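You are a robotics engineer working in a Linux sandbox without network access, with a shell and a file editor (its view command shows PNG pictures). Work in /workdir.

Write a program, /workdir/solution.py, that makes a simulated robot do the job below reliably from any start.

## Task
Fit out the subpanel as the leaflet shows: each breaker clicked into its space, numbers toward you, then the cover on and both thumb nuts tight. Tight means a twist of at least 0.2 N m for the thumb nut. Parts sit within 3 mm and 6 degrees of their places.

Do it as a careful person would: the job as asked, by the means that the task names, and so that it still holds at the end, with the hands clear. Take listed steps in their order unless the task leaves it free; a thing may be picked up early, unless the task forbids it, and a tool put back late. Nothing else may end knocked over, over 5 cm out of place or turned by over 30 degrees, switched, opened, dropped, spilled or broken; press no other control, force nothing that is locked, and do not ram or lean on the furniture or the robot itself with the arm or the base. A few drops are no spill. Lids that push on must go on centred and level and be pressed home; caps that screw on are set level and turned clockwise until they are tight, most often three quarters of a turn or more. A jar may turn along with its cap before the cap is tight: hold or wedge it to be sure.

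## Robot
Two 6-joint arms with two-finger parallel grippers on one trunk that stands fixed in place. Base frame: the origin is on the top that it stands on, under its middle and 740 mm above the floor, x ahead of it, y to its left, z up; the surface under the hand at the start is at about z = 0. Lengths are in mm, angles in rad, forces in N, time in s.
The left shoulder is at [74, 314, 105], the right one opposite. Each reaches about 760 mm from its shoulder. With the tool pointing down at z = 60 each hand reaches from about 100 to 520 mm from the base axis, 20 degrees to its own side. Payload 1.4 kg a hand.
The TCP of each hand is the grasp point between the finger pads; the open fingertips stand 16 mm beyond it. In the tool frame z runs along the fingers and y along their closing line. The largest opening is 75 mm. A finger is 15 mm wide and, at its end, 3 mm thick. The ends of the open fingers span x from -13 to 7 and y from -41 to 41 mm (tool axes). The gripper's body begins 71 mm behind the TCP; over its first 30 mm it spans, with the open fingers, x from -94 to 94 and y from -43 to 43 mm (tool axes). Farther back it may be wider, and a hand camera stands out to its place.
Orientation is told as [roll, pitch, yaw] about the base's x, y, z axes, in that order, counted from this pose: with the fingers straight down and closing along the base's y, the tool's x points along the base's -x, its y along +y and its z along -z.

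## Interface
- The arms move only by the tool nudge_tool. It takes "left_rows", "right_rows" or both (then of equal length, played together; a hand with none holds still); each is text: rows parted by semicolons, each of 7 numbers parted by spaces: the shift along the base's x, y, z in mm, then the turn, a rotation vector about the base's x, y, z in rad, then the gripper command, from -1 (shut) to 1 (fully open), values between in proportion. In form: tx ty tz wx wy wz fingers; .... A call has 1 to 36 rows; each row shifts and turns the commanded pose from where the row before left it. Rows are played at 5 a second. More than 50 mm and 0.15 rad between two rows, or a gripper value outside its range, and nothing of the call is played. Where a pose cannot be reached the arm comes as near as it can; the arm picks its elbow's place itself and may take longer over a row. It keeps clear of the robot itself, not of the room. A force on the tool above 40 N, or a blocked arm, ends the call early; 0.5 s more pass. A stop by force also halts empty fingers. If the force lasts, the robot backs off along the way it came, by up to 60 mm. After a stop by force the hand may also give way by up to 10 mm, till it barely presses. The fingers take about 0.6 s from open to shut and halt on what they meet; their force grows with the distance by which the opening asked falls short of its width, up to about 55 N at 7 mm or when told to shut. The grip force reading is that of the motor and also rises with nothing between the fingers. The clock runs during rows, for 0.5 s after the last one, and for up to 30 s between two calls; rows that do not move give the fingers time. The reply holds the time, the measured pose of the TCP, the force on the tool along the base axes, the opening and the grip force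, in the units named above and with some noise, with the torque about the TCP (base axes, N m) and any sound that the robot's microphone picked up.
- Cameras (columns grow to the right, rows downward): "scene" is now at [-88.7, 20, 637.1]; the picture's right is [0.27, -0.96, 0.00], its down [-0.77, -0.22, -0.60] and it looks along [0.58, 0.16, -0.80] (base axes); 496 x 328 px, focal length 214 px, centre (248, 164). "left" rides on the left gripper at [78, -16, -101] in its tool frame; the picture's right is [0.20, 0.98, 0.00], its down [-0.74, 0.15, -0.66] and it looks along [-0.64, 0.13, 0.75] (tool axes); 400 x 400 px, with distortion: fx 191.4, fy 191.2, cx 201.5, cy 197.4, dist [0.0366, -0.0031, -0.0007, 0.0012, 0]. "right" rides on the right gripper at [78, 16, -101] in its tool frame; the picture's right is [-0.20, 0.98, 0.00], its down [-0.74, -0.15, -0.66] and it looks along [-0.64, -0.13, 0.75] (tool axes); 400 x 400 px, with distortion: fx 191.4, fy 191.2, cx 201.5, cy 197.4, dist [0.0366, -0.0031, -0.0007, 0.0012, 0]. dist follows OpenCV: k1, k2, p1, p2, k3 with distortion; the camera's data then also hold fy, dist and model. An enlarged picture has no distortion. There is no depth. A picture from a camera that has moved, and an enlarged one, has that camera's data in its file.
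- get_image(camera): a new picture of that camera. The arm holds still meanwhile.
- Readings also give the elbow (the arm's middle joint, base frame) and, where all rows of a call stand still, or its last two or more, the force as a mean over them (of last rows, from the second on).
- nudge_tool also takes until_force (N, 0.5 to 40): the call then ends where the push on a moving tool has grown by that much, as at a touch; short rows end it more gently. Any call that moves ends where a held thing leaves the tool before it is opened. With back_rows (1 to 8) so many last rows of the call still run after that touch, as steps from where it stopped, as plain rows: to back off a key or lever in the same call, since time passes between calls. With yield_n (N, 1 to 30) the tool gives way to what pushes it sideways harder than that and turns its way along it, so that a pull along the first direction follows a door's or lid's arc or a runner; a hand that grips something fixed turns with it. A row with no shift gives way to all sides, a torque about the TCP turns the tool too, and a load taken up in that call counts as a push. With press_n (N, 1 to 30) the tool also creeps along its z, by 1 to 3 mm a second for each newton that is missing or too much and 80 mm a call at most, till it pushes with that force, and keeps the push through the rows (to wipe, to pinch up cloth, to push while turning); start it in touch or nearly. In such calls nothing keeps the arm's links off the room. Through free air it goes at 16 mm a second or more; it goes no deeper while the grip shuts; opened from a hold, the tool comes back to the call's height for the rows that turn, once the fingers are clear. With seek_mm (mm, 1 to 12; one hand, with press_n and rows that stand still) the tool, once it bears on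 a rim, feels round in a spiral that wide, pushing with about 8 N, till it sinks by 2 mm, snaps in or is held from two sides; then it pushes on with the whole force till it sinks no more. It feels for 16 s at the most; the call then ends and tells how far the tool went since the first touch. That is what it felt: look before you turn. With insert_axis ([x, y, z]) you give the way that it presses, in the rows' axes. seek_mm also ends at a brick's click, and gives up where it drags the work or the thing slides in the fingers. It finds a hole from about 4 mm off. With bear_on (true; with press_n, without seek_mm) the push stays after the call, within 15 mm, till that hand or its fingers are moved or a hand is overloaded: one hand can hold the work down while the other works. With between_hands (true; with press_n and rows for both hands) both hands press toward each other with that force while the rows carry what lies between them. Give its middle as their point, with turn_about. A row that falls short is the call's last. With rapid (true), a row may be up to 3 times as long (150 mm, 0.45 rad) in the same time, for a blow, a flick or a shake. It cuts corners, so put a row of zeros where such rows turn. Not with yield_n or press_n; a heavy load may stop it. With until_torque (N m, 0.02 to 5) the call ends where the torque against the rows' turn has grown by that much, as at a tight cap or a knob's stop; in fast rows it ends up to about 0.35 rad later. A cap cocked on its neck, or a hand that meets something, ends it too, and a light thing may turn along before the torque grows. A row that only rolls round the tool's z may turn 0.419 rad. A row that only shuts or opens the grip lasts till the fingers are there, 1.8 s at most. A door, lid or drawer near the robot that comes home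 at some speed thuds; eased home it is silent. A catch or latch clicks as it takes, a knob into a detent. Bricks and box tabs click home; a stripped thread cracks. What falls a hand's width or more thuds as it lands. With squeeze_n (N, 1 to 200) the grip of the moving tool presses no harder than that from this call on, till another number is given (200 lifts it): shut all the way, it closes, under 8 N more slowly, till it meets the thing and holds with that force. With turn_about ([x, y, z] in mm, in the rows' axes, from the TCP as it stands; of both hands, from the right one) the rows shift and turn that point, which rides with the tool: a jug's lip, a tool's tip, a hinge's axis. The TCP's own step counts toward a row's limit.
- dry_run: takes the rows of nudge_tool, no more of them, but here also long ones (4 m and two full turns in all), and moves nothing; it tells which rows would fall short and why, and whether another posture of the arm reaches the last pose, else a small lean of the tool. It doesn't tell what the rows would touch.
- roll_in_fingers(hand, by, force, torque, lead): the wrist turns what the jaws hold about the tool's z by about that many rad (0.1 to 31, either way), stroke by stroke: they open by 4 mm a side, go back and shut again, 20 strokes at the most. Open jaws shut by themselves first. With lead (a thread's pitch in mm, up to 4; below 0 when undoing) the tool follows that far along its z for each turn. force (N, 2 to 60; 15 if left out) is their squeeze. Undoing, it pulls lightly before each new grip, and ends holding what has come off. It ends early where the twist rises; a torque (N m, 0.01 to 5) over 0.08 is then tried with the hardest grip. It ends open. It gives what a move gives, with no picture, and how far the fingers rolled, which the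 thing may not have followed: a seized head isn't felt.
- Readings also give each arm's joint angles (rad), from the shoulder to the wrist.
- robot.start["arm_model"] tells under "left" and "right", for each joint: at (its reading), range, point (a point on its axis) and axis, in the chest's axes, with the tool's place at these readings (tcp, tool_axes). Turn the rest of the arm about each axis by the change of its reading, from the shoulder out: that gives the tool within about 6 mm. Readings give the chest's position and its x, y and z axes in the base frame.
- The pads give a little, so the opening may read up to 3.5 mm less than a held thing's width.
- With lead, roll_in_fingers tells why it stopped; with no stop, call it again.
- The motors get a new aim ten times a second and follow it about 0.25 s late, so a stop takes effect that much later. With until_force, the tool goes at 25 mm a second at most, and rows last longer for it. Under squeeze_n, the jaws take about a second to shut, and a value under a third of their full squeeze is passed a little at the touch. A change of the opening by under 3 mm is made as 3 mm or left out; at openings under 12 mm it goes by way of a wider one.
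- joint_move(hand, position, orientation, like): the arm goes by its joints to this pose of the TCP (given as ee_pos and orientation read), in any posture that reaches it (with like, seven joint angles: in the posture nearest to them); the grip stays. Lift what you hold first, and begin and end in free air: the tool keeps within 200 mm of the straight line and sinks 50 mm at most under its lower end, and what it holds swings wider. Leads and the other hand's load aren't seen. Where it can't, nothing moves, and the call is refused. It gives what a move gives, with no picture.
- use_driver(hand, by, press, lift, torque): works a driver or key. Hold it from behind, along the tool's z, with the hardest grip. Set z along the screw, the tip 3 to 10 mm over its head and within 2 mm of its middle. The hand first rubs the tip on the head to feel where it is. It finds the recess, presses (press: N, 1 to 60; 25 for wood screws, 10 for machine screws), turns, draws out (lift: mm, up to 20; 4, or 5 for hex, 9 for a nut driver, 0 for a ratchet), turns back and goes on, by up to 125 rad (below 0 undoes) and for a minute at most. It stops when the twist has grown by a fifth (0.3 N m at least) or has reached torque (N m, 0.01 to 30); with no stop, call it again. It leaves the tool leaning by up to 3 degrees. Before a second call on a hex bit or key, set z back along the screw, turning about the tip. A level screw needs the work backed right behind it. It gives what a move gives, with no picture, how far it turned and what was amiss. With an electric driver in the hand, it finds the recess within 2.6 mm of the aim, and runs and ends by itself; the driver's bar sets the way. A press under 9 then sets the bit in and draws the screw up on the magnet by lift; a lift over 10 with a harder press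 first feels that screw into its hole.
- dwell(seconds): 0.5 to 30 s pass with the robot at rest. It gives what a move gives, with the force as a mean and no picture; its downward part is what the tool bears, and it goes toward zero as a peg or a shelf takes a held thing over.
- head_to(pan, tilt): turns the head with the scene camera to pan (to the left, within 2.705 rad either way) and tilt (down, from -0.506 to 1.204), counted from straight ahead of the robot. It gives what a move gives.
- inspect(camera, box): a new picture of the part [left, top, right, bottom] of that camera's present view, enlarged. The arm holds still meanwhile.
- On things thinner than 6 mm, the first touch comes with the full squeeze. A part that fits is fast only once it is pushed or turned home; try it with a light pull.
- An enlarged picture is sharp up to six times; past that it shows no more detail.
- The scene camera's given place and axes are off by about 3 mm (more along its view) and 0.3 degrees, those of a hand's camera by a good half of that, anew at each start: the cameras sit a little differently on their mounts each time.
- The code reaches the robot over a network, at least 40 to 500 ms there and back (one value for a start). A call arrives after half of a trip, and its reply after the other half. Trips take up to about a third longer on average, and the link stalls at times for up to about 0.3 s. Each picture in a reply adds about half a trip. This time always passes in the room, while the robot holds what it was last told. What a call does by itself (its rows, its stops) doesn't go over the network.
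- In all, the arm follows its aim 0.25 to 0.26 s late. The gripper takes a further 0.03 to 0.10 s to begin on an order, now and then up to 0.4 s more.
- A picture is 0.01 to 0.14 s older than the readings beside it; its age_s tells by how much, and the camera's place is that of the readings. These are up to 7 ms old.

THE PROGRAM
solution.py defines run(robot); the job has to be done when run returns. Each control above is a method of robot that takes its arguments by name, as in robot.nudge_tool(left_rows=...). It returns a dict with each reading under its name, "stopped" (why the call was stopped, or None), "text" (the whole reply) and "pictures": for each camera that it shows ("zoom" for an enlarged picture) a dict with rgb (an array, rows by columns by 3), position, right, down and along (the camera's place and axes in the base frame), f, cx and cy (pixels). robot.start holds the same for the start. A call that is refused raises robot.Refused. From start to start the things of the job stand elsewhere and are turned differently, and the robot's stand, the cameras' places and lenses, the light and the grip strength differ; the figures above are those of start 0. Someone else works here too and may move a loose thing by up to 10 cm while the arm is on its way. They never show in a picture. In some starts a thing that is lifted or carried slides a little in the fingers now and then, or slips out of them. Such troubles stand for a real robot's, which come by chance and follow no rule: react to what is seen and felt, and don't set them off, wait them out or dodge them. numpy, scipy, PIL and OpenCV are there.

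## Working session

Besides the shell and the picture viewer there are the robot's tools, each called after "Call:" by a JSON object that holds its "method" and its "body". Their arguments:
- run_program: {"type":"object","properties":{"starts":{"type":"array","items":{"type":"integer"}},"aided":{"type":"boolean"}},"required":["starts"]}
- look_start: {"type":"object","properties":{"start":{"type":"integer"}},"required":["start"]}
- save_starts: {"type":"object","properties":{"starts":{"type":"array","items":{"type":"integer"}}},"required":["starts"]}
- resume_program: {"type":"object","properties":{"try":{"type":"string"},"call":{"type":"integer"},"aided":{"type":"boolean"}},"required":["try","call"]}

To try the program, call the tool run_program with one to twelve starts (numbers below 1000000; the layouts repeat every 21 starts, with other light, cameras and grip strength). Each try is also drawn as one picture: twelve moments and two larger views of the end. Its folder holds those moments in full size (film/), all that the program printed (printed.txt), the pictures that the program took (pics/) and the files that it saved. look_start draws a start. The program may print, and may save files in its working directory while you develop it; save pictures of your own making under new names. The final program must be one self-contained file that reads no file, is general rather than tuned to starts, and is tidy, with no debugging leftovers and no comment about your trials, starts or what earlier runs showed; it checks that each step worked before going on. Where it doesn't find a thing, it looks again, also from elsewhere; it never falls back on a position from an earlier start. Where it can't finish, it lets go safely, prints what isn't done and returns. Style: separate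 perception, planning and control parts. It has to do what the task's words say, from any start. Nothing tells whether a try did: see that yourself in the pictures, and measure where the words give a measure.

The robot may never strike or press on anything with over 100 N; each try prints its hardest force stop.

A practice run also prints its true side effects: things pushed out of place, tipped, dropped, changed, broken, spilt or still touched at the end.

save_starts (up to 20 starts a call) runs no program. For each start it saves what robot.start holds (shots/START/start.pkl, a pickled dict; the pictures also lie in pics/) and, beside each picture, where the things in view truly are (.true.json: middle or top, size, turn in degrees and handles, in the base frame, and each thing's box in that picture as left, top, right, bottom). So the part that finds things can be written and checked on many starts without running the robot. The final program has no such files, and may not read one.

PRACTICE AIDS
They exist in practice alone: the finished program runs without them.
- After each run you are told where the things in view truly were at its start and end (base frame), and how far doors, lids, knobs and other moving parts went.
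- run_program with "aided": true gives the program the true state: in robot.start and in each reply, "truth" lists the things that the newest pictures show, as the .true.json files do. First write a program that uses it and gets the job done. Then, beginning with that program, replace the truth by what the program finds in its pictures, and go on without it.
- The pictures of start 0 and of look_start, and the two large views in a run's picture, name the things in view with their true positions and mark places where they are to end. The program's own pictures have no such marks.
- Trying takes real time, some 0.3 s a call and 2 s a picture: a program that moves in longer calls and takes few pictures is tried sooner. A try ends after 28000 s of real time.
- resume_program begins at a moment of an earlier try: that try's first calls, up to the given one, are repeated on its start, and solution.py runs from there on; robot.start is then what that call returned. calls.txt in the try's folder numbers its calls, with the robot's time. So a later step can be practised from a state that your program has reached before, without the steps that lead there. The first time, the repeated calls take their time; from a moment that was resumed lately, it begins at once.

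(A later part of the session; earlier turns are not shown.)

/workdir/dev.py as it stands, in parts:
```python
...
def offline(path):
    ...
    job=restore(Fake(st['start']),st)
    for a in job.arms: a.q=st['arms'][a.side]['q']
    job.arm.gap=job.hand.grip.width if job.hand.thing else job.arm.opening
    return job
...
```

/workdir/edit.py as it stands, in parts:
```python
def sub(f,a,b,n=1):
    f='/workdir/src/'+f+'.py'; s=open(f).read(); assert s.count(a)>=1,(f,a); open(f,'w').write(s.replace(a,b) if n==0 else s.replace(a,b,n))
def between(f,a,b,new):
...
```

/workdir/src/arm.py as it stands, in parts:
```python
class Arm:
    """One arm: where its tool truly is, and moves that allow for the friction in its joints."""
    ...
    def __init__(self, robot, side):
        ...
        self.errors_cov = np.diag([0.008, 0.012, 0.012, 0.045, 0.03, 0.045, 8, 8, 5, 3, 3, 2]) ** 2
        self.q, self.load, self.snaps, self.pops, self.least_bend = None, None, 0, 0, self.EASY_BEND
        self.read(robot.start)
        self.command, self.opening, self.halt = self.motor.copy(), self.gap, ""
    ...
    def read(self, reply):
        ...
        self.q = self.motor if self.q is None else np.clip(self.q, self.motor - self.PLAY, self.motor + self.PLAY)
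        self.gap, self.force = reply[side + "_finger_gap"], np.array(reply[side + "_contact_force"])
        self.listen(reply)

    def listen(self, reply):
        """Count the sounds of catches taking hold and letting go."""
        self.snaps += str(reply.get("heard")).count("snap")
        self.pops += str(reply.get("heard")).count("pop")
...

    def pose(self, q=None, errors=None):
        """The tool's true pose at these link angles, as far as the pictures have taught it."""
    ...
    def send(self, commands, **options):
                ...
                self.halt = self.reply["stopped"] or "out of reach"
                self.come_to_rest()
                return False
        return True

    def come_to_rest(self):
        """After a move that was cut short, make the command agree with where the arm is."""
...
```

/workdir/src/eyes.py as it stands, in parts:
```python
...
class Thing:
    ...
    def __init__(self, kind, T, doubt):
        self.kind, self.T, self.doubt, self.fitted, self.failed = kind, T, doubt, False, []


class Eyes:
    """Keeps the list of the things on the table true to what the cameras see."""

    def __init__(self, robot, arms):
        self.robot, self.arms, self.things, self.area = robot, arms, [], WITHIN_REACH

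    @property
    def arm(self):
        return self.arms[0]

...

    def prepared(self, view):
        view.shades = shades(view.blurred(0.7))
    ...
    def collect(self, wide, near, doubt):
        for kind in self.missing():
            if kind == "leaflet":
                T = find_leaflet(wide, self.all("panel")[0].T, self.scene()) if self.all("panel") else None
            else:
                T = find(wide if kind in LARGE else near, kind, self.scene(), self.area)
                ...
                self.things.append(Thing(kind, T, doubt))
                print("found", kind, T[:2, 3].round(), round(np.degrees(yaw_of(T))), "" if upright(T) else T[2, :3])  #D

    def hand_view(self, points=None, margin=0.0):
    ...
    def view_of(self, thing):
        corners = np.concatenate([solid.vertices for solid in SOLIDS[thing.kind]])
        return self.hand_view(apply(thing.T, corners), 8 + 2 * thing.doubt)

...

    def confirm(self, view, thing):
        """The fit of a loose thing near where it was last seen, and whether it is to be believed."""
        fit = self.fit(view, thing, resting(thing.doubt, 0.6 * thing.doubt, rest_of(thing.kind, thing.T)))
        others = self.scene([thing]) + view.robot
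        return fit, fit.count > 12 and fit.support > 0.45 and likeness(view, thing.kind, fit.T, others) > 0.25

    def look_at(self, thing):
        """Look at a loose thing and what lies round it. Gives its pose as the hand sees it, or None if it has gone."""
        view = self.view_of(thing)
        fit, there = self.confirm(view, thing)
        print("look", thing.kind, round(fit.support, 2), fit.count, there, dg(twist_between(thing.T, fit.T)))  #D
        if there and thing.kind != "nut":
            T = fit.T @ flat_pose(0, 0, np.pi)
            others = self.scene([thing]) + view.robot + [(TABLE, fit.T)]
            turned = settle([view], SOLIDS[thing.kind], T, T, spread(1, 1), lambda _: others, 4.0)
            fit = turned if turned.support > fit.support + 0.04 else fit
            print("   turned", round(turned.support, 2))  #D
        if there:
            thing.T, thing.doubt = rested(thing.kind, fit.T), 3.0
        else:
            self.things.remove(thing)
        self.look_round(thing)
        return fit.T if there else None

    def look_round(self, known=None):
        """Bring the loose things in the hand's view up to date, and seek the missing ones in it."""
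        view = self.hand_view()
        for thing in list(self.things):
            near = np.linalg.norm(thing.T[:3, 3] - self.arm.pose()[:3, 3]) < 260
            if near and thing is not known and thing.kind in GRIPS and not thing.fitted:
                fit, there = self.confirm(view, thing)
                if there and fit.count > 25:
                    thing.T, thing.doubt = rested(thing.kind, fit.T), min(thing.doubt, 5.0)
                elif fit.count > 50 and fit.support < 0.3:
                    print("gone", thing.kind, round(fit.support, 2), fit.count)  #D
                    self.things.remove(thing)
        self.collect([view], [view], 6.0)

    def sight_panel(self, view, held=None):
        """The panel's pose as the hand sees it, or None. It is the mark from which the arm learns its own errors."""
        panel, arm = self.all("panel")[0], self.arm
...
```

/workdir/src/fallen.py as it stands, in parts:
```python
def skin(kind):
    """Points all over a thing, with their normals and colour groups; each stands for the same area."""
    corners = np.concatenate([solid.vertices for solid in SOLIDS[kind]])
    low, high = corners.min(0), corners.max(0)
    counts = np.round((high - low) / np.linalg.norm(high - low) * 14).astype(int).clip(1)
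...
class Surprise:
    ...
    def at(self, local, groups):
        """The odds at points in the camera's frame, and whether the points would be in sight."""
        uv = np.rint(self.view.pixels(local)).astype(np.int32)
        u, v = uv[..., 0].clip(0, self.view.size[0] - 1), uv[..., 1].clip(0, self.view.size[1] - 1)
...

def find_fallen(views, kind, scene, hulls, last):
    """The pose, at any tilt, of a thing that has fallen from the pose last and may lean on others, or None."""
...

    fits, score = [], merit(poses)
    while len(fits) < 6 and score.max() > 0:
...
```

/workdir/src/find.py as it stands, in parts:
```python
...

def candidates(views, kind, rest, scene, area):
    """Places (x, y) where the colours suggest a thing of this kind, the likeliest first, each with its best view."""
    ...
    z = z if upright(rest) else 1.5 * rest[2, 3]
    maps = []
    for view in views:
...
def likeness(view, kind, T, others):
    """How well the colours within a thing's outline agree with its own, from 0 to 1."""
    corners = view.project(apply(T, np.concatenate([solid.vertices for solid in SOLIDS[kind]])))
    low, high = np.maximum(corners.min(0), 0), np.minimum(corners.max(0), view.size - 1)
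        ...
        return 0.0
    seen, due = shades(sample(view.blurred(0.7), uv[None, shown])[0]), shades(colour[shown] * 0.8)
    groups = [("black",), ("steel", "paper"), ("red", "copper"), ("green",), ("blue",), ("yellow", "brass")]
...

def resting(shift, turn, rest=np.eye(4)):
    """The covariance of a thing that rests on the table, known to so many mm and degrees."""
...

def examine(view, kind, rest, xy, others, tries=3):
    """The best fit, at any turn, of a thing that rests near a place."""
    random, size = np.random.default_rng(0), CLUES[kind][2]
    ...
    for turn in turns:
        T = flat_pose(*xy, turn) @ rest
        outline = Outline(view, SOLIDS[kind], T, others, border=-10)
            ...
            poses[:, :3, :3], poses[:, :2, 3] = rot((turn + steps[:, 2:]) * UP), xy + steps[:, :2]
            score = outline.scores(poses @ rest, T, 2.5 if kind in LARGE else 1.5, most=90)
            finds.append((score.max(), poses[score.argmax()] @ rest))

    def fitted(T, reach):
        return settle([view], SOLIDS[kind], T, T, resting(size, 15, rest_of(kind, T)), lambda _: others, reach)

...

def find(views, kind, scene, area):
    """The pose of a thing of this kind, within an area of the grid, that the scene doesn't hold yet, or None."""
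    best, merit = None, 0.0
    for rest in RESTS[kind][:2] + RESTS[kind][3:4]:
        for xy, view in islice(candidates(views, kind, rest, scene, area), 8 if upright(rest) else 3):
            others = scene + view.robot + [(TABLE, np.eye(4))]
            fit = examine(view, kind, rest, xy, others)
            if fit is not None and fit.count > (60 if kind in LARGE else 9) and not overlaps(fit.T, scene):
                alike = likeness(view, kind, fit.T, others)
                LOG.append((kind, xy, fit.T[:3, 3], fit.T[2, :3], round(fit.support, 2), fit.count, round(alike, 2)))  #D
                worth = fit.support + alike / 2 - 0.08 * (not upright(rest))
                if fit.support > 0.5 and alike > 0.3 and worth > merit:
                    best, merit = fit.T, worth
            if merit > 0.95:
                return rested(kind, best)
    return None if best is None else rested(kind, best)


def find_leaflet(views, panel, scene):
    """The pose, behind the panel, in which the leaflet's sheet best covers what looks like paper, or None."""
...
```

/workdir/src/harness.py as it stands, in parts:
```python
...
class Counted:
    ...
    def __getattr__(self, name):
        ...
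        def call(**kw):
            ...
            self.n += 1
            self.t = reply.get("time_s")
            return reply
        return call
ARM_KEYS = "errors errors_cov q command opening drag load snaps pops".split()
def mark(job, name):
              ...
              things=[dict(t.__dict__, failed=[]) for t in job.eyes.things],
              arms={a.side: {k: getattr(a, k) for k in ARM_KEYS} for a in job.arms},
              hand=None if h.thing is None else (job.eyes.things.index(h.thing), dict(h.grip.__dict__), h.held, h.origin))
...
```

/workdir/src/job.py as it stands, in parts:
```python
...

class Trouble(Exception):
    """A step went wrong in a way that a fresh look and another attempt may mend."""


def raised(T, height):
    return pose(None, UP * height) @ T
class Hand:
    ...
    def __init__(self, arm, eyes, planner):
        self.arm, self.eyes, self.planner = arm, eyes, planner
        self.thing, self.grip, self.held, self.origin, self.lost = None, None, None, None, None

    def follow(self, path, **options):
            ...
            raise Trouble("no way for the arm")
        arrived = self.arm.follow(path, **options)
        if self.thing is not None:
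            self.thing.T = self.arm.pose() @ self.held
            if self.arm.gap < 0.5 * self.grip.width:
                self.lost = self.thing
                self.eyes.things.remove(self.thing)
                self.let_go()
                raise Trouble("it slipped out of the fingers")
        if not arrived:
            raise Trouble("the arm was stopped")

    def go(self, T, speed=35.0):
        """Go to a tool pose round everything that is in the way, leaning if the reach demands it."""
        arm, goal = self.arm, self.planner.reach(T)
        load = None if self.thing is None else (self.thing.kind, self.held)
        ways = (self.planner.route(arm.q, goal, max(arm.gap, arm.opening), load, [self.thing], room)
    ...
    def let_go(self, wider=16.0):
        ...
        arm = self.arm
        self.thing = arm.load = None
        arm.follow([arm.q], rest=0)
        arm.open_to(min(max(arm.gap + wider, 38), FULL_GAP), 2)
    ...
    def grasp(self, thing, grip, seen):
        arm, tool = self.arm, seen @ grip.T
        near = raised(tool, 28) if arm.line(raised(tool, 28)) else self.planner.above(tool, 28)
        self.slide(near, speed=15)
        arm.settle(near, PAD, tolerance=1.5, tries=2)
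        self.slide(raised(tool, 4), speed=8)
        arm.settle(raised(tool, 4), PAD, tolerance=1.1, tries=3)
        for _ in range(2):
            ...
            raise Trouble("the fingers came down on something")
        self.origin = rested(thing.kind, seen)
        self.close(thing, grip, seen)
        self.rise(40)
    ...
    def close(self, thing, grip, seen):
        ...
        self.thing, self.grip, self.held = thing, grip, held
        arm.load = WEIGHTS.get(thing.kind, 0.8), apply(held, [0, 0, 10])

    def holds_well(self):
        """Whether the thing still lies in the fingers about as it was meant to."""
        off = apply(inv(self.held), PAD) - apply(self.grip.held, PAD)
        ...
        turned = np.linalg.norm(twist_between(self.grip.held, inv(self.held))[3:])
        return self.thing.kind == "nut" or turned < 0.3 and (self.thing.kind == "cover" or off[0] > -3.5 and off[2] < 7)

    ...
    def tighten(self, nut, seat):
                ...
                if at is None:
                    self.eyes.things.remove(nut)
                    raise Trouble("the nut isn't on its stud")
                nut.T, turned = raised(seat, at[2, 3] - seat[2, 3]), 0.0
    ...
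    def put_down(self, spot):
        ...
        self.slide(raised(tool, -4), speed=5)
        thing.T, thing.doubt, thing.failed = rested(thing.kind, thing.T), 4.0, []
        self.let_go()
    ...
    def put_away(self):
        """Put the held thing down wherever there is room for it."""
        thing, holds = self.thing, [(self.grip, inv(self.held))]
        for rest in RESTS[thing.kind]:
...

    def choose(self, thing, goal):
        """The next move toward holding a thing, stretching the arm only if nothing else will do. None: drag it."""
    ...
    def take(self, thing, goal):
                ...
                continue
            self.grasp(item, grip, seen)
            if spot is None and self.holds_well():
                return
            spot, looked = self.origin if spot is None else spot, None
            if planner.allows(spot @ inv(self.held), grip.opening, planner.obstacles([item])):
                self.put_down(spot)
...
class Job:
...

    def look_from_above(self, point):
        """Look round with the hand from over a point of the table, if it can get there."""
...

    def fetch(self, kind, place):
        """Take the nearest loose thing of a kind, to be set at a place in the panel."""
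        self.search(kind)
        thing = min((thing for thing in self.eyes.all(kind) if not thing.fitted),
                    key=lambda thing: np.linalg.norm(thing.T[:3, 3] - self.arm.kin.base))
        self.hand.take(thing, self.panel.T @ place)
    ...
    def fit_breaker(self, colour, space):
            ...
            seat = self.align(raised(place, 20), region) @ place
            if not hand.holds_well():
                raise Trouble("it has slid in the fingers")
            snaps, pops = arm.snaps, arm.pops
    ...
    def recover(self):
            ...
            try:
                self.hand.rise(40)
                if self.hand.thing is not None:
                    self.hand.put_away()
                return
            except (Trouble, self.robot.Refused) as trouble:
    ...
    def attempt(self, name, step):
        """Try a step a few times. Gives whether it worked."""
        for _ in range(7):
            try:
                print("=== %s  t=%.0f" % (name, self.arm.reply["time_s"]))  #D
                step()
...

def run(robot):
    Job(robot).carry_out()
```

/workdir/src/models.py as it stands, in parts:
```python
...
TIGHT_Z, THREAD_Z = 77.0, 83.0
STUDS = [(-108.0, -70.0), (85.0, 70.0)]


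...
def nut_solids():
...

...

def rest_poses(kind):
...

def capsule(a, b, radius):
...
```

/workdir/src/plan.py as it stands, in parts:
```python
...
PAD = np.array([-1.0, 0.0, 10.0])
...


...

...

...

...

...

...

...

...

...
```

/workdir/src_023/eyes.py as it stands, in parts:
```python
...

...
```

View /tmp/m.png

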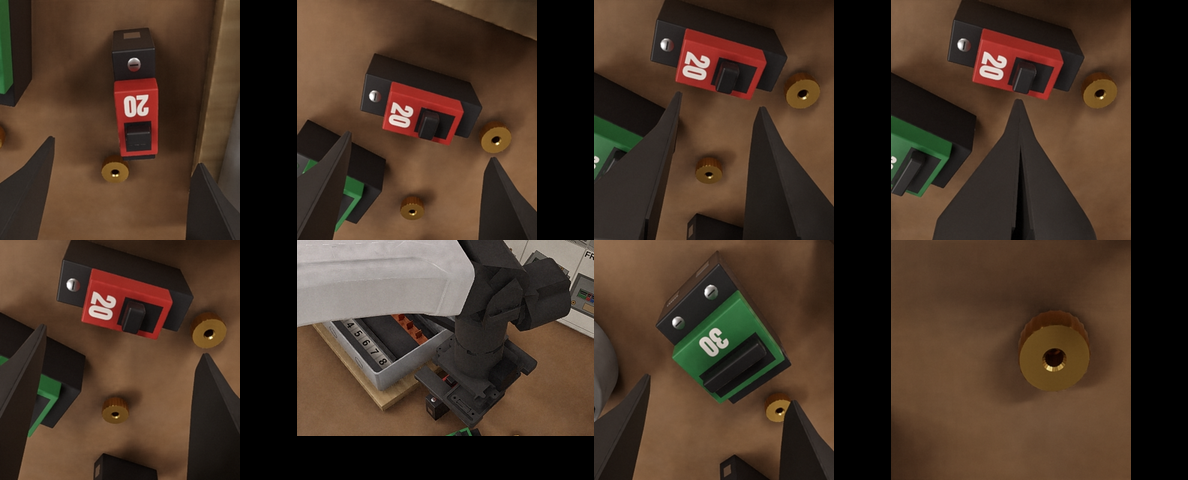

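```bash
cd /workdir && cp -r src src_028 && grep -c "^gone" runs/028_start*/printed.txt | tr '\n' ' ' && grep -h "^look.*False" runs/028_start*/printed.txt | head -20; cat > /tmp/e.py <<'EOF'
import sys; sys.path.insert(0,'/workdir')
from edit import *
# ---- models
sub('models','''    return [cylinder(0, 0, 12.5, (4.8, 16), BRASS, 24, True), cylinder(0, 0, 4.4, (15, 16.05), (60, 35, 15), 16, True)]''',
'''    return [cylinder(0, 0, 12.5, (4.8, 16), BRASS, 24, True), cylinder(0, 0, 4.4, (15, 16.05), (60, 35, 15), 16, True),
            cylinder(0, 0, 8, (0, 4.8), BRASS, 16, True), cylinder(0, 0, 3.5, (-0.05, 1), (60, 35, 15), 16, True)]''')
between('models','def rest_poses(kind):','def capsule','''CORNERS = {kind: np.concatenate([solid.vertices for solid in solids]) for kind, solids in SOLIDS.items()}
MIDDLES = {kind: (corners.min(0) + corners.max(0)) / 2 for kind, corners in CORNERS.items()}


def rest_poses(kind):
    """The ways in which a thing can lie on the table, upright first."""
    turns = []
    if kind in PAINT:
        turns = [rot(np.pi / 2 * np.array(axis)) for axis in ([0, 1, 0], [0, -1, 0], [1, 0, 0], [-1, 0, 0])]
    elif kind == "nut":
        turns = [rot([0, -np.pi / 2, 0]) @ rot(UP * turn) for turn in TURNS] + [rot([np.pi, 0, 0])]
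    return [np.eye(4)] + [pose(R, -R @ MIDDLES[kind] * [1, 1, 0] - UP * (CORNERS[kind] @ R[2]).min()) for R in turns]


RESTS = {kind: rest_poses(kind) for kind in SOLIDS}


def rest_of(kind, T):
    return max(RESTS[kind], key=lambda rest: rest[2, :3] @ T[2, :3])


def rested(kind, T):
    """The nearest pose in which the thing rests on the table."""
    rest = rest_of(kind, T)
    return level(T @ inv(rest)) @ rest


def settled(kind, T):
    """The pose at rest on the table if the thing is nearly in it, else the pose itself."""
    off = twist_between(rested(kind, T), T)
    return rested(kind, T) if np.linalg.norm(off[:3]) < 5 and np.linalg.norm(off[3:]) < (0.05 if kind == "cover" else 0.15) else T


def upright(T):
    return T[2, 2] > 0.9


''')
sub('models','STUDS = [(-108.0, -70.0), (85.0, 70.0)]','STUDS = [(-108.0, -70.0), (85.0, 70.0)]\nTURNS = np.arange(12) * np.pi / 6')
sub('plan','TURNS = np.arange(12) * np.pi / 6\n','')
# ---- find: upright things only
between('find','def candidates','    maps = []','''def candidates(views, kind, scene, area):
    """Places (x, y) where the colours suggest a thing of this kind, the likeliest first, each with its best view."""
    names, z, size = CLUES[kind]
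''')
sub('find','corners = view.project(apply(T, np.concatenate([solid.vertices for solid in SOLIDS[kind]])))','corners = view.project(apply(T, CORNERS[kind]))')
between('find','    seen, due = shades(sample','def resting','''    seen, due = grouped(shades(sample(view.blurred(0.7), uv[None, shown])[0])), grouped(shades(colour[shown] * 0.8)) > 0.5
    seen[:, 1:] += seen[:, :1] * (kind in LARGE)
    return float(min((seen[due[:, k], k].mean() for k in range(len(GROUPS) - 1) if due[:, k].mean() > 0.12), default=0.0))


''')
sub('find','def examine(view, kind, rest, xy, others, tries=3):\n    """The best fit, at any turn, of a thing that rests near a place."""','def examine(view, kind, xy, others, tries=3):\n    """The best fit, at any turn, of a thing that stands near a place."""')
sub('find','T = flat_pose(*xy, turn) @ rest','T = flat_pose(*xy, turn)')
sub('find','outline.scores(poses @ rest, T,','outline.scores(poses, T,')
sub('find','poses[score.argmax()] @ rest))','poses[score.argmax()]))')
sub('find','resting(size, 15, rest_of(kind, T))','resting(size, 15)')
between('find','def find(views','def find_leaflet','''def find(views, kind, scene, area):
    """The pose of a thing of this kind that stands within an area of the grid and isn't in the scene yet, or None."""
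    best, merit = None, 0.0
    for xy, view in islice(candidates(views, kind, scene, area), 8):
        others = scene + view.robot + [(TABLE, np.eye(4))]
        fit = examine(view, kind, xy, others)
        if fit is not None and fit.count > (60 if kind in LARGE else 9) and not overlaps(fit.T, scene):
            alike = likeness(view, kind, fit.T, others)
            LOG.append((kind, xy, fit.T[:3, 3], fit.T[2, :3], round(fit.support, 2), fit.count, round(alike, 2)))  #D
            if fit.support > 0.5 and alike > 0.3 and fit.support + alike / 2 > merit:
                best, merit = level(fit.T), fit.support + alike / 2
        if merit > 0.95:
            break
    return best


''')
# ---- fallen
sub('fallen','''    corners = np.concatenate([solid.vertices for solid in SOLIDS[kind]])
    low, high = corners.min(0), corners.max(0)''','''    low, high = CORNERS[kind].min(0), CORNERS[kind].max(0)''')
sub('fallen','uv = np.rint(self.view.pixels(local)).astype(np.int32)','uv = np.rint(self.view.pixels(local).clip(-9, 9999)).astype(np.int32)')
sub('fallen','def find_fallen(views, kind, scene, hulls, last):','''def flipped(kind, T):
    """The pose in which a thing looks most nearly the same: a nut upside down, others end for end."""
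    return T @ (pose(rot([np.pi, 0, 0]), (0, 0, 20.8)) if kind == "nut" else flat_pose(0, 0, np.pi))


def find_fallen(views, kind, scene, hulls, last):''')
between('fallen','    fits, score = [], merit(poses)',None,'''    def worth(fit):
        return fit.support + 0.1 * np.log(max(merit(fit.T[None])[0], 0.1) / 20)

    fits, score = [], merit(poses)
    while len(fits) < 6 and score.max() > 0:
        T = poses[score.argmax()]
        score[np.abs((poses - T)[:, :3, :3]).max((1, 2)) + np.linalg.norm((poses - T)[:, :3] @ np.r_[middle, 1], axis=1) / size < 0.4] = 0
        fits.append(fitted(T, 7.0))
    if not fits:
        return None
    fits.append(fitted(flipped(kind, max(fits, key=worth).T), 4.0))
    best = max(fits, key=worth)
    LOG.append([(fit, merit(fit.T[None])[0]) for fit in fits])  #D
    print("fallen", kind, apply(best.T, MIDDLES[kind]), (100 * best.T[2, :3]).round(), best.count, ["%.2f/%.0f" % (f.support, m) for f, m in LOG[-1]])  #D
    return best.T if worth(best) > 0.42 and best.count > 20 else None
''')
# ---- eyes
sub('eyes','''self.kind, self.T, self.doubt, self.fitted, self.failed = kind, T, doubt, False, []
''','''self.kind, self.T, self.doubt, self.fitted, self.failed = kind, T, doubt, False, []

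    @property
    def propped(self):
        """Whether it is anywhere else than flat on the table."""
        return not np.allclose(self.T, rested(self.kind, self.T), atol=1e-3)

    def seen_at(self, T, doubt):
        if self.kind == "nut" and abs(T[2, 2]) < 0.97:
            T = T @ flat_pose(0, 0, np.arctan2(T[2, 1], T[2, 0]))
        self.T, self.doubt = T if self.propped else rested(self.kind, T), doubt
''')
sub('eyes','''self.robot, self.arms, self.things, self.area = robot, arms, [], WITHIN_REACH
''','''self.robot, self.arms, self.area = robot, arms, WITHIN_REACH
        self.things, self.gone = [], []
''')
sub('eyes','''    def prepared(self''','''    def lose(self, thing):
        """Take note that a thing has left its place and has to be sought round it."""
        self.things.remove(thing)
        self.gone.append(thing)

    def prepared(self''')
sub('eyes','''        for kind in self.missing():
            if kind == "leaflet":''','''        for kind in self.missing():
            if any(thing.kind == kind for thing in self.gone):
                continue
            if kind == "leaflet":''')
sub('eyes','''round(np.degrees(yaw_of(T))), "" if upright(T) else T[2, :3])  #D
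''','''round(np.degrees(yaw_of(T))))  #D

    def pick_out(self, views, kind, last):
        """Seek a thing that may lie at any tilt near the pose last. Gives whether it was found."""
        keep(self, views, kind, last)  #D
        T = find_fallen(views, kind, self.scene(), [(HULLS[thing.kind], thing.T) for thing in self.things], last)
        if T is not None:
            thing = Thing(kind, T, 4.0)
            thing.seen_at(T, 4.0)
            thing.T = settled(kind, thing.T)
            self.things.append(thing)
        return T is not None
''')
sub('eyes','''        corners = np.concatenate([solid.vertices for solid in SOLIDS[thing.kind]])
        return self.hand_view(apply(thing.T, corners), 8 + 2 * thing.doubt)''','''        return self.hand_view(apply(thing.T, CORNERS[thing.kind]), 8 + 2 * thing.doubt)''')
between('eyes','    def confirm','    def sight_panel','''    def confirm(self, view, thing):
        """The fit of a loose thing near where it was last seen, and whether it is to be believed."""
        if thing.propped:
            cov = carried(spread(2.5, 1.5 if thing.kind == "cover" else 4), pose(None, -MIDDLES[thing.kind]))
        else:
            cov = resting(thing.doubt, 0.6 * thing.doubt, rest_of(thing.kind, thing.T))
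        fit, others = self.fit(view, thing, cov), self.scene([thing]) + view.robot
        return fit, fit.count > 12 and fit.support > 0.45 and likeness(view, thing.kind, fit.T, others) > 0.25

    def look_at(self, thing):
        """Look at a loose thing and what lies round it. Gives its pose as the hand sees it, or None if it has gone."""
        view = self.view_of(thing)
        fit, there = self.confirm(view, thing)
        print("look", thing.kind, round(fit.support, 2), fit.count, there, dg(twist_between(thing.T, fit.T)))  #D
        if not there:
            self.lose(thing)
            return None
        if thing.kind != "nut":
            T = flipped(thing.kind, fit.T)
            others = self.scene([thing]) + view.robot + [(TABLE, fit.T @ inv(thing.T))]
            turned = settle([view], SOLIDS[thing.kind], T, T, spread(1, 1), lambda _: others, 4.0)
            fit = turned if turned.support > fit.support + 0.04 else fit
            print("   turned", round(turned.support, 2))  #D
        thing.seen_at(fit.T, 3.0)
        self.look_round(self.hand_view(), thing)
        return fit.T if thing.kind != "nut" or upright(fit.T) else pose(thing.T[:3, :3], fit.T[:3, 3])

    def look_round(self, view, known=None):
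        """Bring the loose things in the hand's view up to date, and seek the missing ones in it."""
        left = []
        for thing in list(self.things):
            near = np.linalg.norm(thing.T[:3, 3] - self.arm.pose()[:3, 3]) < 260
            if near and thing is not known and thing.kind in GRIPS and not thing.fitted and not thing.propped:
                fit, there = self.confirm(view, thing)
                if there and fit.count > 25:
                    thing.seen_at(fit.T, min(thing.doubt, 5.0))
                elif fit.count > 50 and fit.support < 0.3:
                    print("gone", thing.kind, round(fit.support, 2), fit.count)  #D
                    self.things.remove(thing)
                    left.append(thing)
        self.collect([view], [view], 6.0)
        self.gone += [thing for thing in left if thing.kind in self.missing()]

''')
# ---- arm
sub('arm','class Arm:','''class Trouble(Exception):
    """A step went wrong in a way that a fresh look and another attempt may mend."""


class Arm:''')
sub('job','''class Trouble(Exception):
    """A step went wrong in a way that a fresh look and another attempt may mend."""


''','')
sub('arm','''        self.q, self.load, self.snaps, self.pops, self.least_bend = None, None, 0, 0, self.EASY_BEND
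''','''        self.q, self.load, self.least_gap, self.least_bend = None, None, -1.0, self.EASY_BEND
        self.snaps, self.pops = 0, 0
''')
sub('arm','''        self.gap, self.force = reply[side + "_finger_gap"], np.array(reply[side + "_contact_force"])
''','''        self.force = np.array(reply[side + "_contact_force"])
''')
sub('arm','''        """Count the sounds of catches taking hold and letting go."""
''','''        """Note the fingers' opening, and count the sounds of catches taking hold and letting go."""
        self.gap = reply.get(self.side + "_finger_gap", getattr(self, "gap", FULL_GAP))
''')
sub('arm','''    def pose(self, q=None''','''    def check_load(self):
        if self.gap < self.least_gap:
            raise Trouble("it slipped out of the fingers")

    def pose(self, q=None''')
sub('arm','''                self.come_to_rest()
                return False
        return True''','''                self.come_to_rest()
            self.check_load()
            if self.halt:
                return False
        return True''')
sub('arm','''            self.listen(reply)
            view =''','''            self.listen(reply)
            self.check_load()
            view =''')
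EOF
python3 /tmp/e.py; python3 - <<'EOF'
import json
print(json.load(open('/workdir/runs/028_start1/pics/' + sorted(__import__('os').listdir('/workdir/runs/028_start1/pics'))[40].replace('.png','.json'))).keys())
EOF
sed -n 1,12p runs/028_start1/calls.txt | cut -c1-200
```

```text
runs/028_start1/printed.txt:0 runs/028_start11/printed.txt:0 runs/028_start12/printed.txt:0 runs/028_start13/printed.txt:0 runs/028_start14/printed.txt:0 runs/028_start15/printed.txt:0 runs/028_start17/printed.txt:0 runs/028_start18/printed.txt:1 runs/028_start3/printed.txt:0 runs/028_start6/printed.txt:0 runs/028_start8/printed.txt:0 runs/028_start9/printed.txt:2 look white 0.0 237 False [ 0.  0.  0.  0.  0. -0.]
look nut 0.0 200 False [-1.2 -0.5  0.  -0.   0.  -0. ]
look cover 0.08 541 False [  3.2  12.3   0.1  -0.    0.1 -17.6]
look cover 0.08 538 False [  3.3  14.8   0.5   0.    0.1 -18.5]
look cover 0.08 599 False [-13.8  14.9   2.    0.1   0.1 -19.4]
look cover 0.08 550 False [  1.5  10.7   1.    0.1   0.1 -17.6]
look cover 0.08 600 False [-16.4   9.8   0.8   0.    0.1 -17.4]
look cover 0.08 561 False [ -3.8  13.3   1.    0.    0.2 -17.6]
look cover 0.08 555 False [  0.3   5.6   0.1  -0.    0.1 -16.8]
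look cover 0.08 580 False [-10.8   2.5   0.4   0.    0.1 -15. ]
look cover 0.08 580 False [-10.2   7.4   0.5   0.    0.2 -16. ]
look cover 0.08 602 False [-17.8   8.4   0.8  -0.    0.1 -15.7]
look cover 0.08 603 False [-17.6   8.5   0.8   0.    0.1 -16.9]
look cover 0.09 604 False [-22.7   6.    1.6   0.1   0.2 -14.5]
look cover 0.08 612 False [-17.4   4.6   1.4   0.1   0.1 -15.5]
look cover 0.07 590 False [-11.1   7.5   0.6   0.    0.1 -16.6]
dict_keys(['position', 'right', 'down', 'along', 'f', 'cx', 'cy', 'age_s'])
1 1.4 s head_to
2 1.6 s get_image
3 2.0 s inspect
4 2.3 s inspect
5 2.7 s inspect
6 3.0 s inspect
7 5.0 s head_to
8 5.2 s get_image
9 5.5 s inspect
10 5.8 s inspect
11 6.2 s inspect
12 6.5 s inspect
```

```bash
cd /workdir && cat > /tmp/e.py <<'EOF'
import sys; sys.path.insert(0,'/workdir')
from edit import *
sub('plan','''    Steady grips are those with which the thing may be fitted."""

    def __init__(self, turn, lean, floor, width, at=(0.0, 0.0), skew=0.0, cost=0.0, steady=False):
        R = rot(UP * turn) @ rot([0, lean, 0]) @ np.diag([1.0, -1.0, -1.0])
        self.tip = FINGERTIP[(FINGERTIP @ R[2]).argmin()]
        pad = np.array([*at, floor - (self.tip - PAD) @ R[2]])
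        self.held = pose(R, pad - R @ PAD)
        self.T = pose(None, pad) @ flat_pose(0, 0, skew) @ pose(None, -pad) @ self.held
''','''    The fingertips reach down to the floor at a place of a frame in the thing. With steady grips it may be fitted."""

    def __init__(self, turn, lean, floor, width, at=(0.0, 0.0), skew=0.0, cost=0.0, steady=False, frame=np.eye(4)):
        R = rot(UP * turn) @ rot([0, lean, 0]) @ np.diag([1.0, -1.0, -1.0])
        pad = np.array([*at, floor - ((FINGERTIP - PAD) @ R[2]).min()])
        self.held = frame @ pose(R, pad - R @ PAD)
        self.T = frame @ pose(rot(UP * skew), pad) @ pose(R, -R @ PAD)
''')
between('plan','def toppled_grips_for','def dragged','''def loose_grips_for(kind):
    """Grips from all round each pair of parallel faces, for a thing that has toppled or leans on something."""
    across, upward = rot(UP * np.pi / 2), rot([np.pi / 2, 0, 0])
    if kind == "cover":
        faces = [(np.eye(3), (x, 0, 12), 53, abs(x) / 100) for x in (0, -40, 40)]
    elif kind == "nut":
        faces = [(rot(UP * turn), (0, 0, z), 25, 0) for turn in TURNS[:6] for z in (8.5, 11.5)]
    else:
        xs, width = ((0, -14, 14), 49.4) if kind == "green" else ((0, -4, 4), 24)
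        faces = [(np.eye(3), (x, 0, z), 44, (z - 55) / 40) for x in xs for z in (56, 59, 62)]
        faces += [(across, (0, y, z), width, 0) for y, z in ((0, 30), (0, 46), (0, 14), (22, 14), (-22, 14), (22, 32), (-22, 32))]
        faces += [(upward, (x, y, SHOULDER_Z / 2), SHOULDER_Z, 0.3) for x in xs for y in (-34, 34)]
    return [Grip(turn, 0, -7.5, width, cost=cost, frame=pose(R @ rot([0, angle, 0]), pad))
            for R, pad, width, cost in faces for angle in np.arange(-15, 17) * np.pi / 16 for turn in (0, np.pi)]


def backing(tool):
    """The way by which the open fingers come away from a thing: upward, but square to their closing line."""
    return unit(UP - tool[2, 1] * tool[:3, 1])


def backed(tool, distance):
    return pose(None, distance * backing(tool)) @ tool


def handy(tool):
    """Whether a tool pose points down enough, with its fingers closing level enough, to be worth trying."""
    return tool[2, 2] < -0.4 and abs(tool[2, 1]) < 0.8


''')
sub('plan','TOPPLED_GRIPS = {colour: toppled_grips_for(colour) for colour in PAINT}','LOOSE_GRIPS = {kind: loose_grips_for(kind) for kind in GRIPS}')
sub('plan','T[:3, 3] + height * (UP - back * out))','T[:3, 3] + height * (backing(T) - back * out))')
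sub('plan','''and go straight up from there."""
        path = []
        for up in (0, rise):
            q, margin = self.arm.solve(pose(None, UP * up) @ tool)''','''and come away from there."""
        path = []
        for up in np.linspace(0, rise, 2 + (rise > 30)):
            q, margin = self.arm.solve(backed(tool, up))''')
between('plan','    def takes(','    def on_table','''    def own_room(self, kind, T, grip):
        """The least distance between the open hand and the thing at T itself on the way into a grip."""
        balls, own = hand_balls(grip.opening, self.arm.camera[:3, 3]), Obstacles([(HULLS[kind], T)])
        return min((own.apart(apply(backed(T @ grip.T, up), balls[:, :3])) - balls[:, 3]).min() for up in (0, 12, 28))

    def takes(self, kind, T, grips, obstacles, room=6.0, rise=15.0):
        """Those of the grips that the hand can take on a thing that lies at T."""
        return (grip for grip in grips if handy(T @ grip.T) or upright(T)
                if self.allows(T @ grip.T, grip.opening, obstacles, rise, room) and self.own_room(kind, T, grip) > -0.5)

    def picks(self, thing, obstacles, grips=None):
        """The grips that the hand can take on a thing where it is, but for those like one that has failed on it."""
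        def fresh(grips):
            return (grip for grip in grips
                    if all(np.linalg.norm(twist_between(grip.T, old.T)[3:]) > 0.15 for old in thing.failed))

        def awkwardness(grip):
            tool = thing.T @ grip.T
            room = min(self.clearance(self.arm.solve(tool)[0], grip.opening, obstacles)[0], self.own_room(thing.kind, thing.T, grip))
            return grip.cost + 0.6 * np.arccos(-tool[2, 2]) + 0.6 * abs(tool[2, 1]) + max(grip.T[2, 2] + 0.6, 0) - 0.12 * min(room, 5)

        kind, rise = thing.kind, 35.0 if thing.propped else 15.0
        if upright(thing.T):
            yield from self.takes(kind, thing.T, fresh(GRIPS[kind] if grips is None else grips), obstacles, rise=rise)
        if grips is None and (thing.propped or not upright(thing.T)):
            loose = fresh(grip for grip in LOOSE_GRIPS[kind] if handy(thing.T @ grip.T))
            yield from sorted(self.takes(kind, thing.T, loose, obstacles, rise=rise), key=awkwardness)

''')
sub('plan','''* upright(rest) - 4''','''* upright(rest) - 4''')
between('plan','    def spot_for(','    def goal_grips','''    def spot_for(self, thing, holds, grips, goal_yaw, suits=lambda T: True):
        """One of the holds (grip, tool pose on the thing) and a spot to put the thing: upright, where one of the
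        grips can follow, or else so that it can be stood up from there."""
        obstacles, kind = self.obstacles([thing]), thing.kind
        for rest in RESTS[kind][:1 if upright(thing.T) else None]:
            level_holds = [(grip, held) for grip, held in holds if abs((rest @ held)[2, 1]) < 0.2 and (rest @ held)[2, 2] < -0.25][:6]
            following = grips if upright(rest) else [
                grip for grip in LOOSE_GRIPS[kind] if grip.T[2, 2] < -0.45 and (rest @ grip.T)[2, 2] < -0.6
                and abs((rest @ grip.T)[2, 1]) < 0.1 and self.own_room(kind, rest, grip) > 1][:12]
            for T in self.spots(thing, goal_yaw, rest)[:700] if level_holds and following else ():
                grip = next((g for g, held in level_holds if self.allows(T @ held, g.opening, obstacles, room=8)), None)
                if grip and suits(T) and next(self.takes(kind, T, following, obstacles, 14), None):
                    return grip, T
        return None

''')
between('plan','''        holds = [(grip, grip.held) for grip in islice(self.picks''','    def next_move','''        grips = list(islice(self.picks(thing, self.obstacles([thing])), 6 if upright(thing.T) else 60))
        following = goal_grips if upright(thing.T) else GRIPS[thing.kind][:60]
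        return self.spot_for(thing, [(grip, grip.held) for grip in grips], following, goal_yaw, suits)

''')
# ---- job
between('job','        arrived = self.arm.follow(path, **options)','    def go(','''        arrived = self.arm.follow(path, **options)
        if self.thing is not None:
            self.thing.T = self.arm.pose() @ self.held
        if not arrived:
            raise Trouble("the arm was stopped")

    def note_loss(self):
        """If the held thing has left the fingers, have it sought from where that happened."""
        arm = self.arm
        if self.thing is not None and arm.gap < arm.least_gap:
            self.thing.T = arm.pose() @ self.held
            self.eyes.lose(self.thing)
            self.thing, arm.load, arm.least_gap = None, None, -1.0

''')
sub('job','self.thing, self.grip, self.held, self.origin, self.lost = None, None, None, None, None','self.thing, self.grip, self.held, self.origin = None, None, None, None')
sub('job','''        self.thing = arm.load = None
''','''        self.thing, arm.load, arm.least_gap = None, None, -1.0
''')
sub('job','''        near = raised(tool, 28) if arm.line(raised(tool, 28)) else self.planner.above(tool, 28)''','''        near = backed(tool, 28) if arm.line(backed(tool, 28)) else self.planner.above(tool, 28)''')
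sub('job','''        self.slide(raised(tool, 4), speed=8)
        arm.settle(raised(tool, 4), PAD, tolerance=1.1, tries=3)''','''        self.slide(backed(tool, 4), speed=8)
        arm.settle(backed(tool, 4), PAD, tolerance=1.1, tries=3)''')
sub('job','''        self.origin = rested(thing.kind, seen)
''','''        self.origin = thing.T
''')
sub('job','''        arm.load = WEIGHTS.get(thing.kind, 0.8), apply(held, [0, 0, 10])
''','''        arm.load, arm.least_gap = (WEIGHTS.get(thing.kind, 0.8), apply(held, [0, 0, 10])), 0.5 * grip.width
''')
sub('job','''    def holds_well(self):
        """Whether the thing still lies in the fingers about as it was meant to."""''','''    def holds_well(self, sunk=7.0):
        """Whether the thing still lies in the fingers about as it was meant to, or at most so much lower."""''')
sub('job','off[0] > -3.5 and off[2] < 7)','off[0] > -3.5 and off[2] < sunk)')
sub('job','''            if not hand.holds_well():
                raise Trouble("it has slid''','''            if not hand.holds_well(20):
                raise Trouble("it has slid''')
sub('job','thing.T, thing.doubt, thing.failed = rested(thing.kind, thing.T), 4.0, []','thing.T, thing.doubt, thing.failed = rested(thing.kind, thing.T) if spot[2, 3] < 45 else spot, 4.0, []')
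between('job','''        thing, holds = self.thing, [(self.grip, inv(self.held))]''','    def choose','''        found = self.planner.spot_for(self.thing, [(self.grip, inv(self.held))], GRIPS[self.thing.kind][:60], yaw_of(self.origin))
        self.put_down(self.origin if found is None else found[1])

''')
sub('job','thing.T, thing.doubt, thing.failed = rested(thing.kind, thing.T) if spot[2, 3] < 45 else spot, 4.0, []',
 'thing.T, thing.doubt, thing.failed = spot, 4.0, []\n        thing.seen_at(arm.pose() @ self.held, 4.0)')
sub('job','''            self.grasp(item, grip, seen)
            if spot is None and self.holds_well():
                return
            spot, looked = self.origin if spot is None else spot, None
            if planner.allows(''','''            back = None if item.propped else item.T
            self.grasp(item, grip, seen)
            if spot is None and self.holds_well():
                return
            spot, looked = back if spot is None else spot, None
            if spot is not None and planner.allows(''')
between('job','    def look_from_above','    def fetch','''    def view_from_above(self, point, roll=0.0):
        """A picture of a point of the table from the hand above it, or None if the hand can't get there."""
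        base, eyes = self.arm.kin.base, self.eyes
        heading = rot(UP * (np.arctan2(*(point - base)[1::-1]) + roll))
        out = (point - base) * [1, 1, 0] - 60 * heading[:, 0]
        tool = pose(heading @ TOOL_DOWN, base + unit(out) * np.clip(np.linalg.norm(out), 230, 520) + UP * 170)
        q = self.planner.reach(tool)
        if q is None or self.planner.clearance(q, FULL_GAP, self.planner.obstacles())[0] < 15:
            return None
        try:
            self.hand.go(tool)
        except Trouble:
            return None
        view = eyes.hand_view()
        if np.linalg.norm(point[:2] - self.panel.T[:2, 3]) < 250:
            eyes.sight_panel(view)
        keep_zoom(eyes, point)  #D
        return eyes.prepared(view)

    def seek(self, kind, last):
        """Look from three sides at a place for a thing that may lie there at any tilt. Gives whether it was found."""
        self.arm.open_to(FULL_GAP, 1)
        views = [self.view_from_above(last[:3, 3], roll) for roll in (-1.2, 1.2, 0.0)]
        views = [view for view in views if view is not None]
        found = bool(views) and self.eyes.pick_out(views, kind, last)
        if views:
            self.eyes.look_round(views[-1], self.eyes.things[-1])
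        return found

    def search(self, kind):
        """Seek what has left its place; then look all over the table until a thing of this kind is free."""
        eyes = self.eyes
        for _ in range(4):
            if eyes.gone:
                self.seek(eyes.gone[0].kind, eyes.gone[0].T)
                eyes.gone.pop(0)
        places = apply(self.panel.T, [(x, y, 0) for x in (0, 250, -250, 430, -430) for y in (0, -190, 170)])
        for count, place in enumerate(places[self.planner.on_table(places[:, :2]) > 20]):
            if count % 5 == 0 and all(thing.fitted for thing in eyes.all(kind)):
                eyes.survey()
            if any(not thing.fitted for thing in eyes.all(kind)):
                return
            self.seek(kind, pose(None, place))
        raise Trouble(f"no {kind} is in sight")

''')
sub('job','''        """Take the nearest loose thing of a kind, to be set at a place in the panel."""''','''        """Take a loose thing of a kind, to be set at a place in the panel: one that lies on it, or else the nearest."""''')
sub('job','''key=lambda thing: np.linalg.norm(thing.T[:3, 3] - self.arm.kin.base))''','''key=lambda thing: (not thing.propped, np.linalg.norm(thing.T[:3, 3] - self.arm.kin.base)))''')
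sub('job','''                self.hand.rise(40)
                if self.hand.thing''','''                self.hand.note_loss()
                self.hand.rise(40)
                if self.hand.thing''')
sub('job','''                    self.eyes.things.remove(nut)
''','''                    self.eyes.lose(nut)
''')
sub('job','''            try:
                if self.hand.thing is not None:
                    self.hand.slide(''','''            try:
                self.hand.note_loss()
                if self.hand.thing is not None:
                    self.hand.slide(''')
sub('job','for _ in range(7):\n            try:\n                print("===','for _ in range(9):\n            try:\n                print("===')
sub('harness','ARM_KEYS = "errors errors_cov q command opening drag load snaps pops".split()','ARM_KEYS = "errors errors_cov q command opening drag load snaps pops least_gap".split()')
sub('harness','''              arms={a.side''','''              gone=[dict(t.__dict__, failed=[]) for t in job.eyes.gone],
              arms={a.side''')
sub('harness','''    for a in job.arms:
        a.__dict__.update''','''    for d in st.get('gone', []):
        t = Thing(d['kind'], d['T'], d['doubt']); job.eyes.gone.append(t)
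    for a in job.arms:
        a.__dict__.update''')
sub('harness','''            self.t = reply.get("time_s")
''','''            self.t = reply.get("time_s")
            for t in reply.get("truth") or []: TRUTH.append((self.n, t))
''')
sub('harness','def run(robot):\n    job = Job(Counted(robot, robot.start, 0)) if RESUME is None else restore(robot, pickle.loads(zlib.decompress(base64.b64decode(RESUME))))\n',
'''def run(robot):
    job = Job(Counted(robot, robot.start, 0)) if RESUME is None else restore(robot, pickle.loads(zlib.decompress(base64.b64decode(RESUME))))
    JOB.append(job)
''')
open('/workdir/src/dbg.py','a').write('''import builtins, pickle, zlib
TRUTH, JOB, ZOOMS, FILE = [], [], [], []
def print(*a, **k):
    if not JOB: return builtins.print(*a, **k)
    if not FILE: FILE.append(open("log.txt", "w", buffering=1))
    builtins.print(*a, **k, file=FILE[0])
    if str(a[0]).startswith(("Done", "Not done", "Traceback")): builtins.print(str(a[0])[-300:])
def pack(v): return dict(rgb=v.rgb, T=v.T, f=v.f, centre=v.centre, dist=v.dist, robot=[([(s.vertices, s.colour) for s in ss], T) for ss, T in v.robot])
def keep_zoom(eyes, point):
    if TRUTH: ZOOMS.append(eyes.hand_view(point * [1, 1, 0] + np.array([[0, 0, 0], [0, 0, 90]]), 70))
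def keep(eyes, views, kind, last):
    if not JOB: return
    n = eyes.robot.n
    true = {tuple(t["centre"]): t for m, t in TRUTH if m > n - 8 and kind in t["name"]}
    print("TRUE", n, kind, "last", last[:3, 3], [(t["centre"], t["yaw"], t["tilt"]) for t in true.values()])
    mark(JOB[0], "seek")
    open(f"seek_{n}_{kind}.pkl", "wb").write(zlib.compress(pickle.dumps(dict(views=[pack(v) for v in views], zooms=[pack(v) for v in ZOOMS], kind=kind, last=last, true=list(true.values()), things=[(t.kind, t.T) for t in eyes.things]))))
    ZOOMS.clear()
''')
sub('dbg',"    return ('A' if abs(y[1])>.7 else 'B')+f'{np.arccos(-z[2])*np.sign(-g.T[2,0]):.1f}'","    return ('A' if abs(y[1])>.7 else 'C' if abs(y[2])>.7 else 'B')+f'{np.arccos(np.clip(-z[2],-1,1))*np.sign(-g.T[2,0]):.1f}'")
EOF
python3 /tmp/e.py; grep -n "\.tip\|TOPPLED\|\.lost\|look_round()" src/*.py; cat > drop.py <<'EOF'
RNG = np.random.default_rng(int(__import__('time').time() * 1000) % 2**31)
DROPS = {}
RATE = {"nut": 1 / 300, "cover": 1 / 300}
plain_send = Arm.send
def dropping_send(self, commands, **options):
    job = JOB[0]
    if self.least_gap > 0 and DROPS.get(job.done, 0) < (2 if job.done > 6 else 1):
        at = self.kin.forward(np.array([self.command] + list(commands)))[:, :3, 3]
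        hit = np.flatnonzero(RNG.uniform(size=len(commands)) < np.linalg.norm(np.diff(at, axis=0), axis=1) * RATE.get(job.hand.thing.kind, 1 / 900))
        if len(hit):
            k = hit[0]
            DROPS[job.done] = DROPS.get(job.done, 0) + 1
            least, self.least_gap = self.least_gap, -1
            if k: plain_send(self, commands[:k])
            self.opening = min(self.gap + 12, 75); plain_send(self, (list(commands[k:]) + list(commands[-1:]))[:2])
            print("DROP", job.hand.thing.kind, (self.pose() @ job.hand.held)[:3, 3])
            T = self.pose()
            path = self.line(raised(T, 25))
            if path: self.follow(path)
            self.opening, self.least_gap = 0, least
            plain_send(self, [self.command] * 6)
            self.gap = 0; self.check_load()
    return plain_send(self, commands, **options)
Arm.send = dropping_send
def no_tighten(self, nut, seat): self.rise(45)
Hand.tighten = no_tighten
EOF
./build.sh drop.py; cat t5.py
```

```text
from dev import *
import time
names={'kitchen subpanel':'panel','panel cover':'cover','thumb nut':'nut','subpanel leaflet':'leaflet'}
class Th:
    def __init__(s,k,T): s.kind,s.T,s.fitted,s.failed=k,T,False,[]
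class R: pass
ORDER=[("green",1.5),("red",3),("blue",4),("white",5),("red",6),("yellow",7),("blue",8)]
def setup(s):
    r=R(); r.start=pickle.load(open(f'shots/{s}/start.pkl','rb'))
    th=[Th(names.get(k,k.split()[0]),T) for k,v in truth(s).items() for T in v]; P=th[0].T
    arms=sorted([Arm(r,x) for x in('left','right')],key=lambda a:np.linalg.norm(a.kin.base-P[:3,3]))
    arms[1].q=np.array([arms[1].q[0],-1.0,1.7,1.3,np.pi/2,0]); arm=arms[0]; pl=Planner(arm,arms[1],th)
    v=View(r.start['pictures']['scene']); v.shades=shades(v.blurred(.7))
    pl.table=table_outline([v],[t.T[:2,3] for t in th]+[(60,300),(60,-300),(0,0)])
    return arm,pl,th,P
def desc(g):
    z=g.T[:3,2]; y=g.held[:3,1]; sk=np.linalg.norm(rotvec(g.T[:3,:3]@g.held[:3,:3].T))
    return ('A' if abs(y[1])>.7 else 'B')+f'{np.arccos(-z[2])*np.sign(-g.T[2,0]):.1f}'+(f's{sk:.1f}' if sk>.01 else '')
if __name__=='__main__':
  for s in [int(a) for a in sys.argv[1:]] or [s for s in range(20) if s!=16]:
    t0=time.time(); arm,pl,th,P=setup(s)
    jobs=[(k,pose(None,((n-4.5)*PITCH,0,SEAT_Z))) for k,n in ORDER]+[('cover',pose(None,(0,0,RIM_Z)))]+[('nut',pose(None,(x,y,77))) for x,y in STUDS]
    out=[]
    for k,L in jobs:
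        t=min((t for t in th if t.kind==k and not t.fitted),key=lambda t:np.linalg.norm(arm.kin.base-t.T[:3,3])); G=P@L; o=k[:3]
        for i in range(6):
            for arm.least_bend in (Arm.EASY_BEND,Arm.STRETCHED):
                m=pl.next_move(t,G); d=m is None and k=='cover' and pl.drag_for(t)
                if m or d: break
            if arm.least_bend<.1: o+=' !'
            if d:
                T,sh=d; pt=apply(inv(t.T)@T,[0,0,17])[:2]; L_=np.linalg.norm(sh); t.T=dragged(t.T,pt,sh[:2]/L_,L_*.93,.9)[-1]; o+=f' drag{L_:.0f}/{np.arccos(-T[2,2]):.1f}'; continue
            if m is None: o+=' ???'; break
            o+=' '+('' if m[0] is t else m[0].kind[:3]+':')+desc(m[1])
            if m[2] is None: break
            m[0].T=m[2]
        out.append(o); t.T=G; t.fitted=True
    print(s,f'{time.time()-t0:.0f}s','|'.join(out),flush=True)
```

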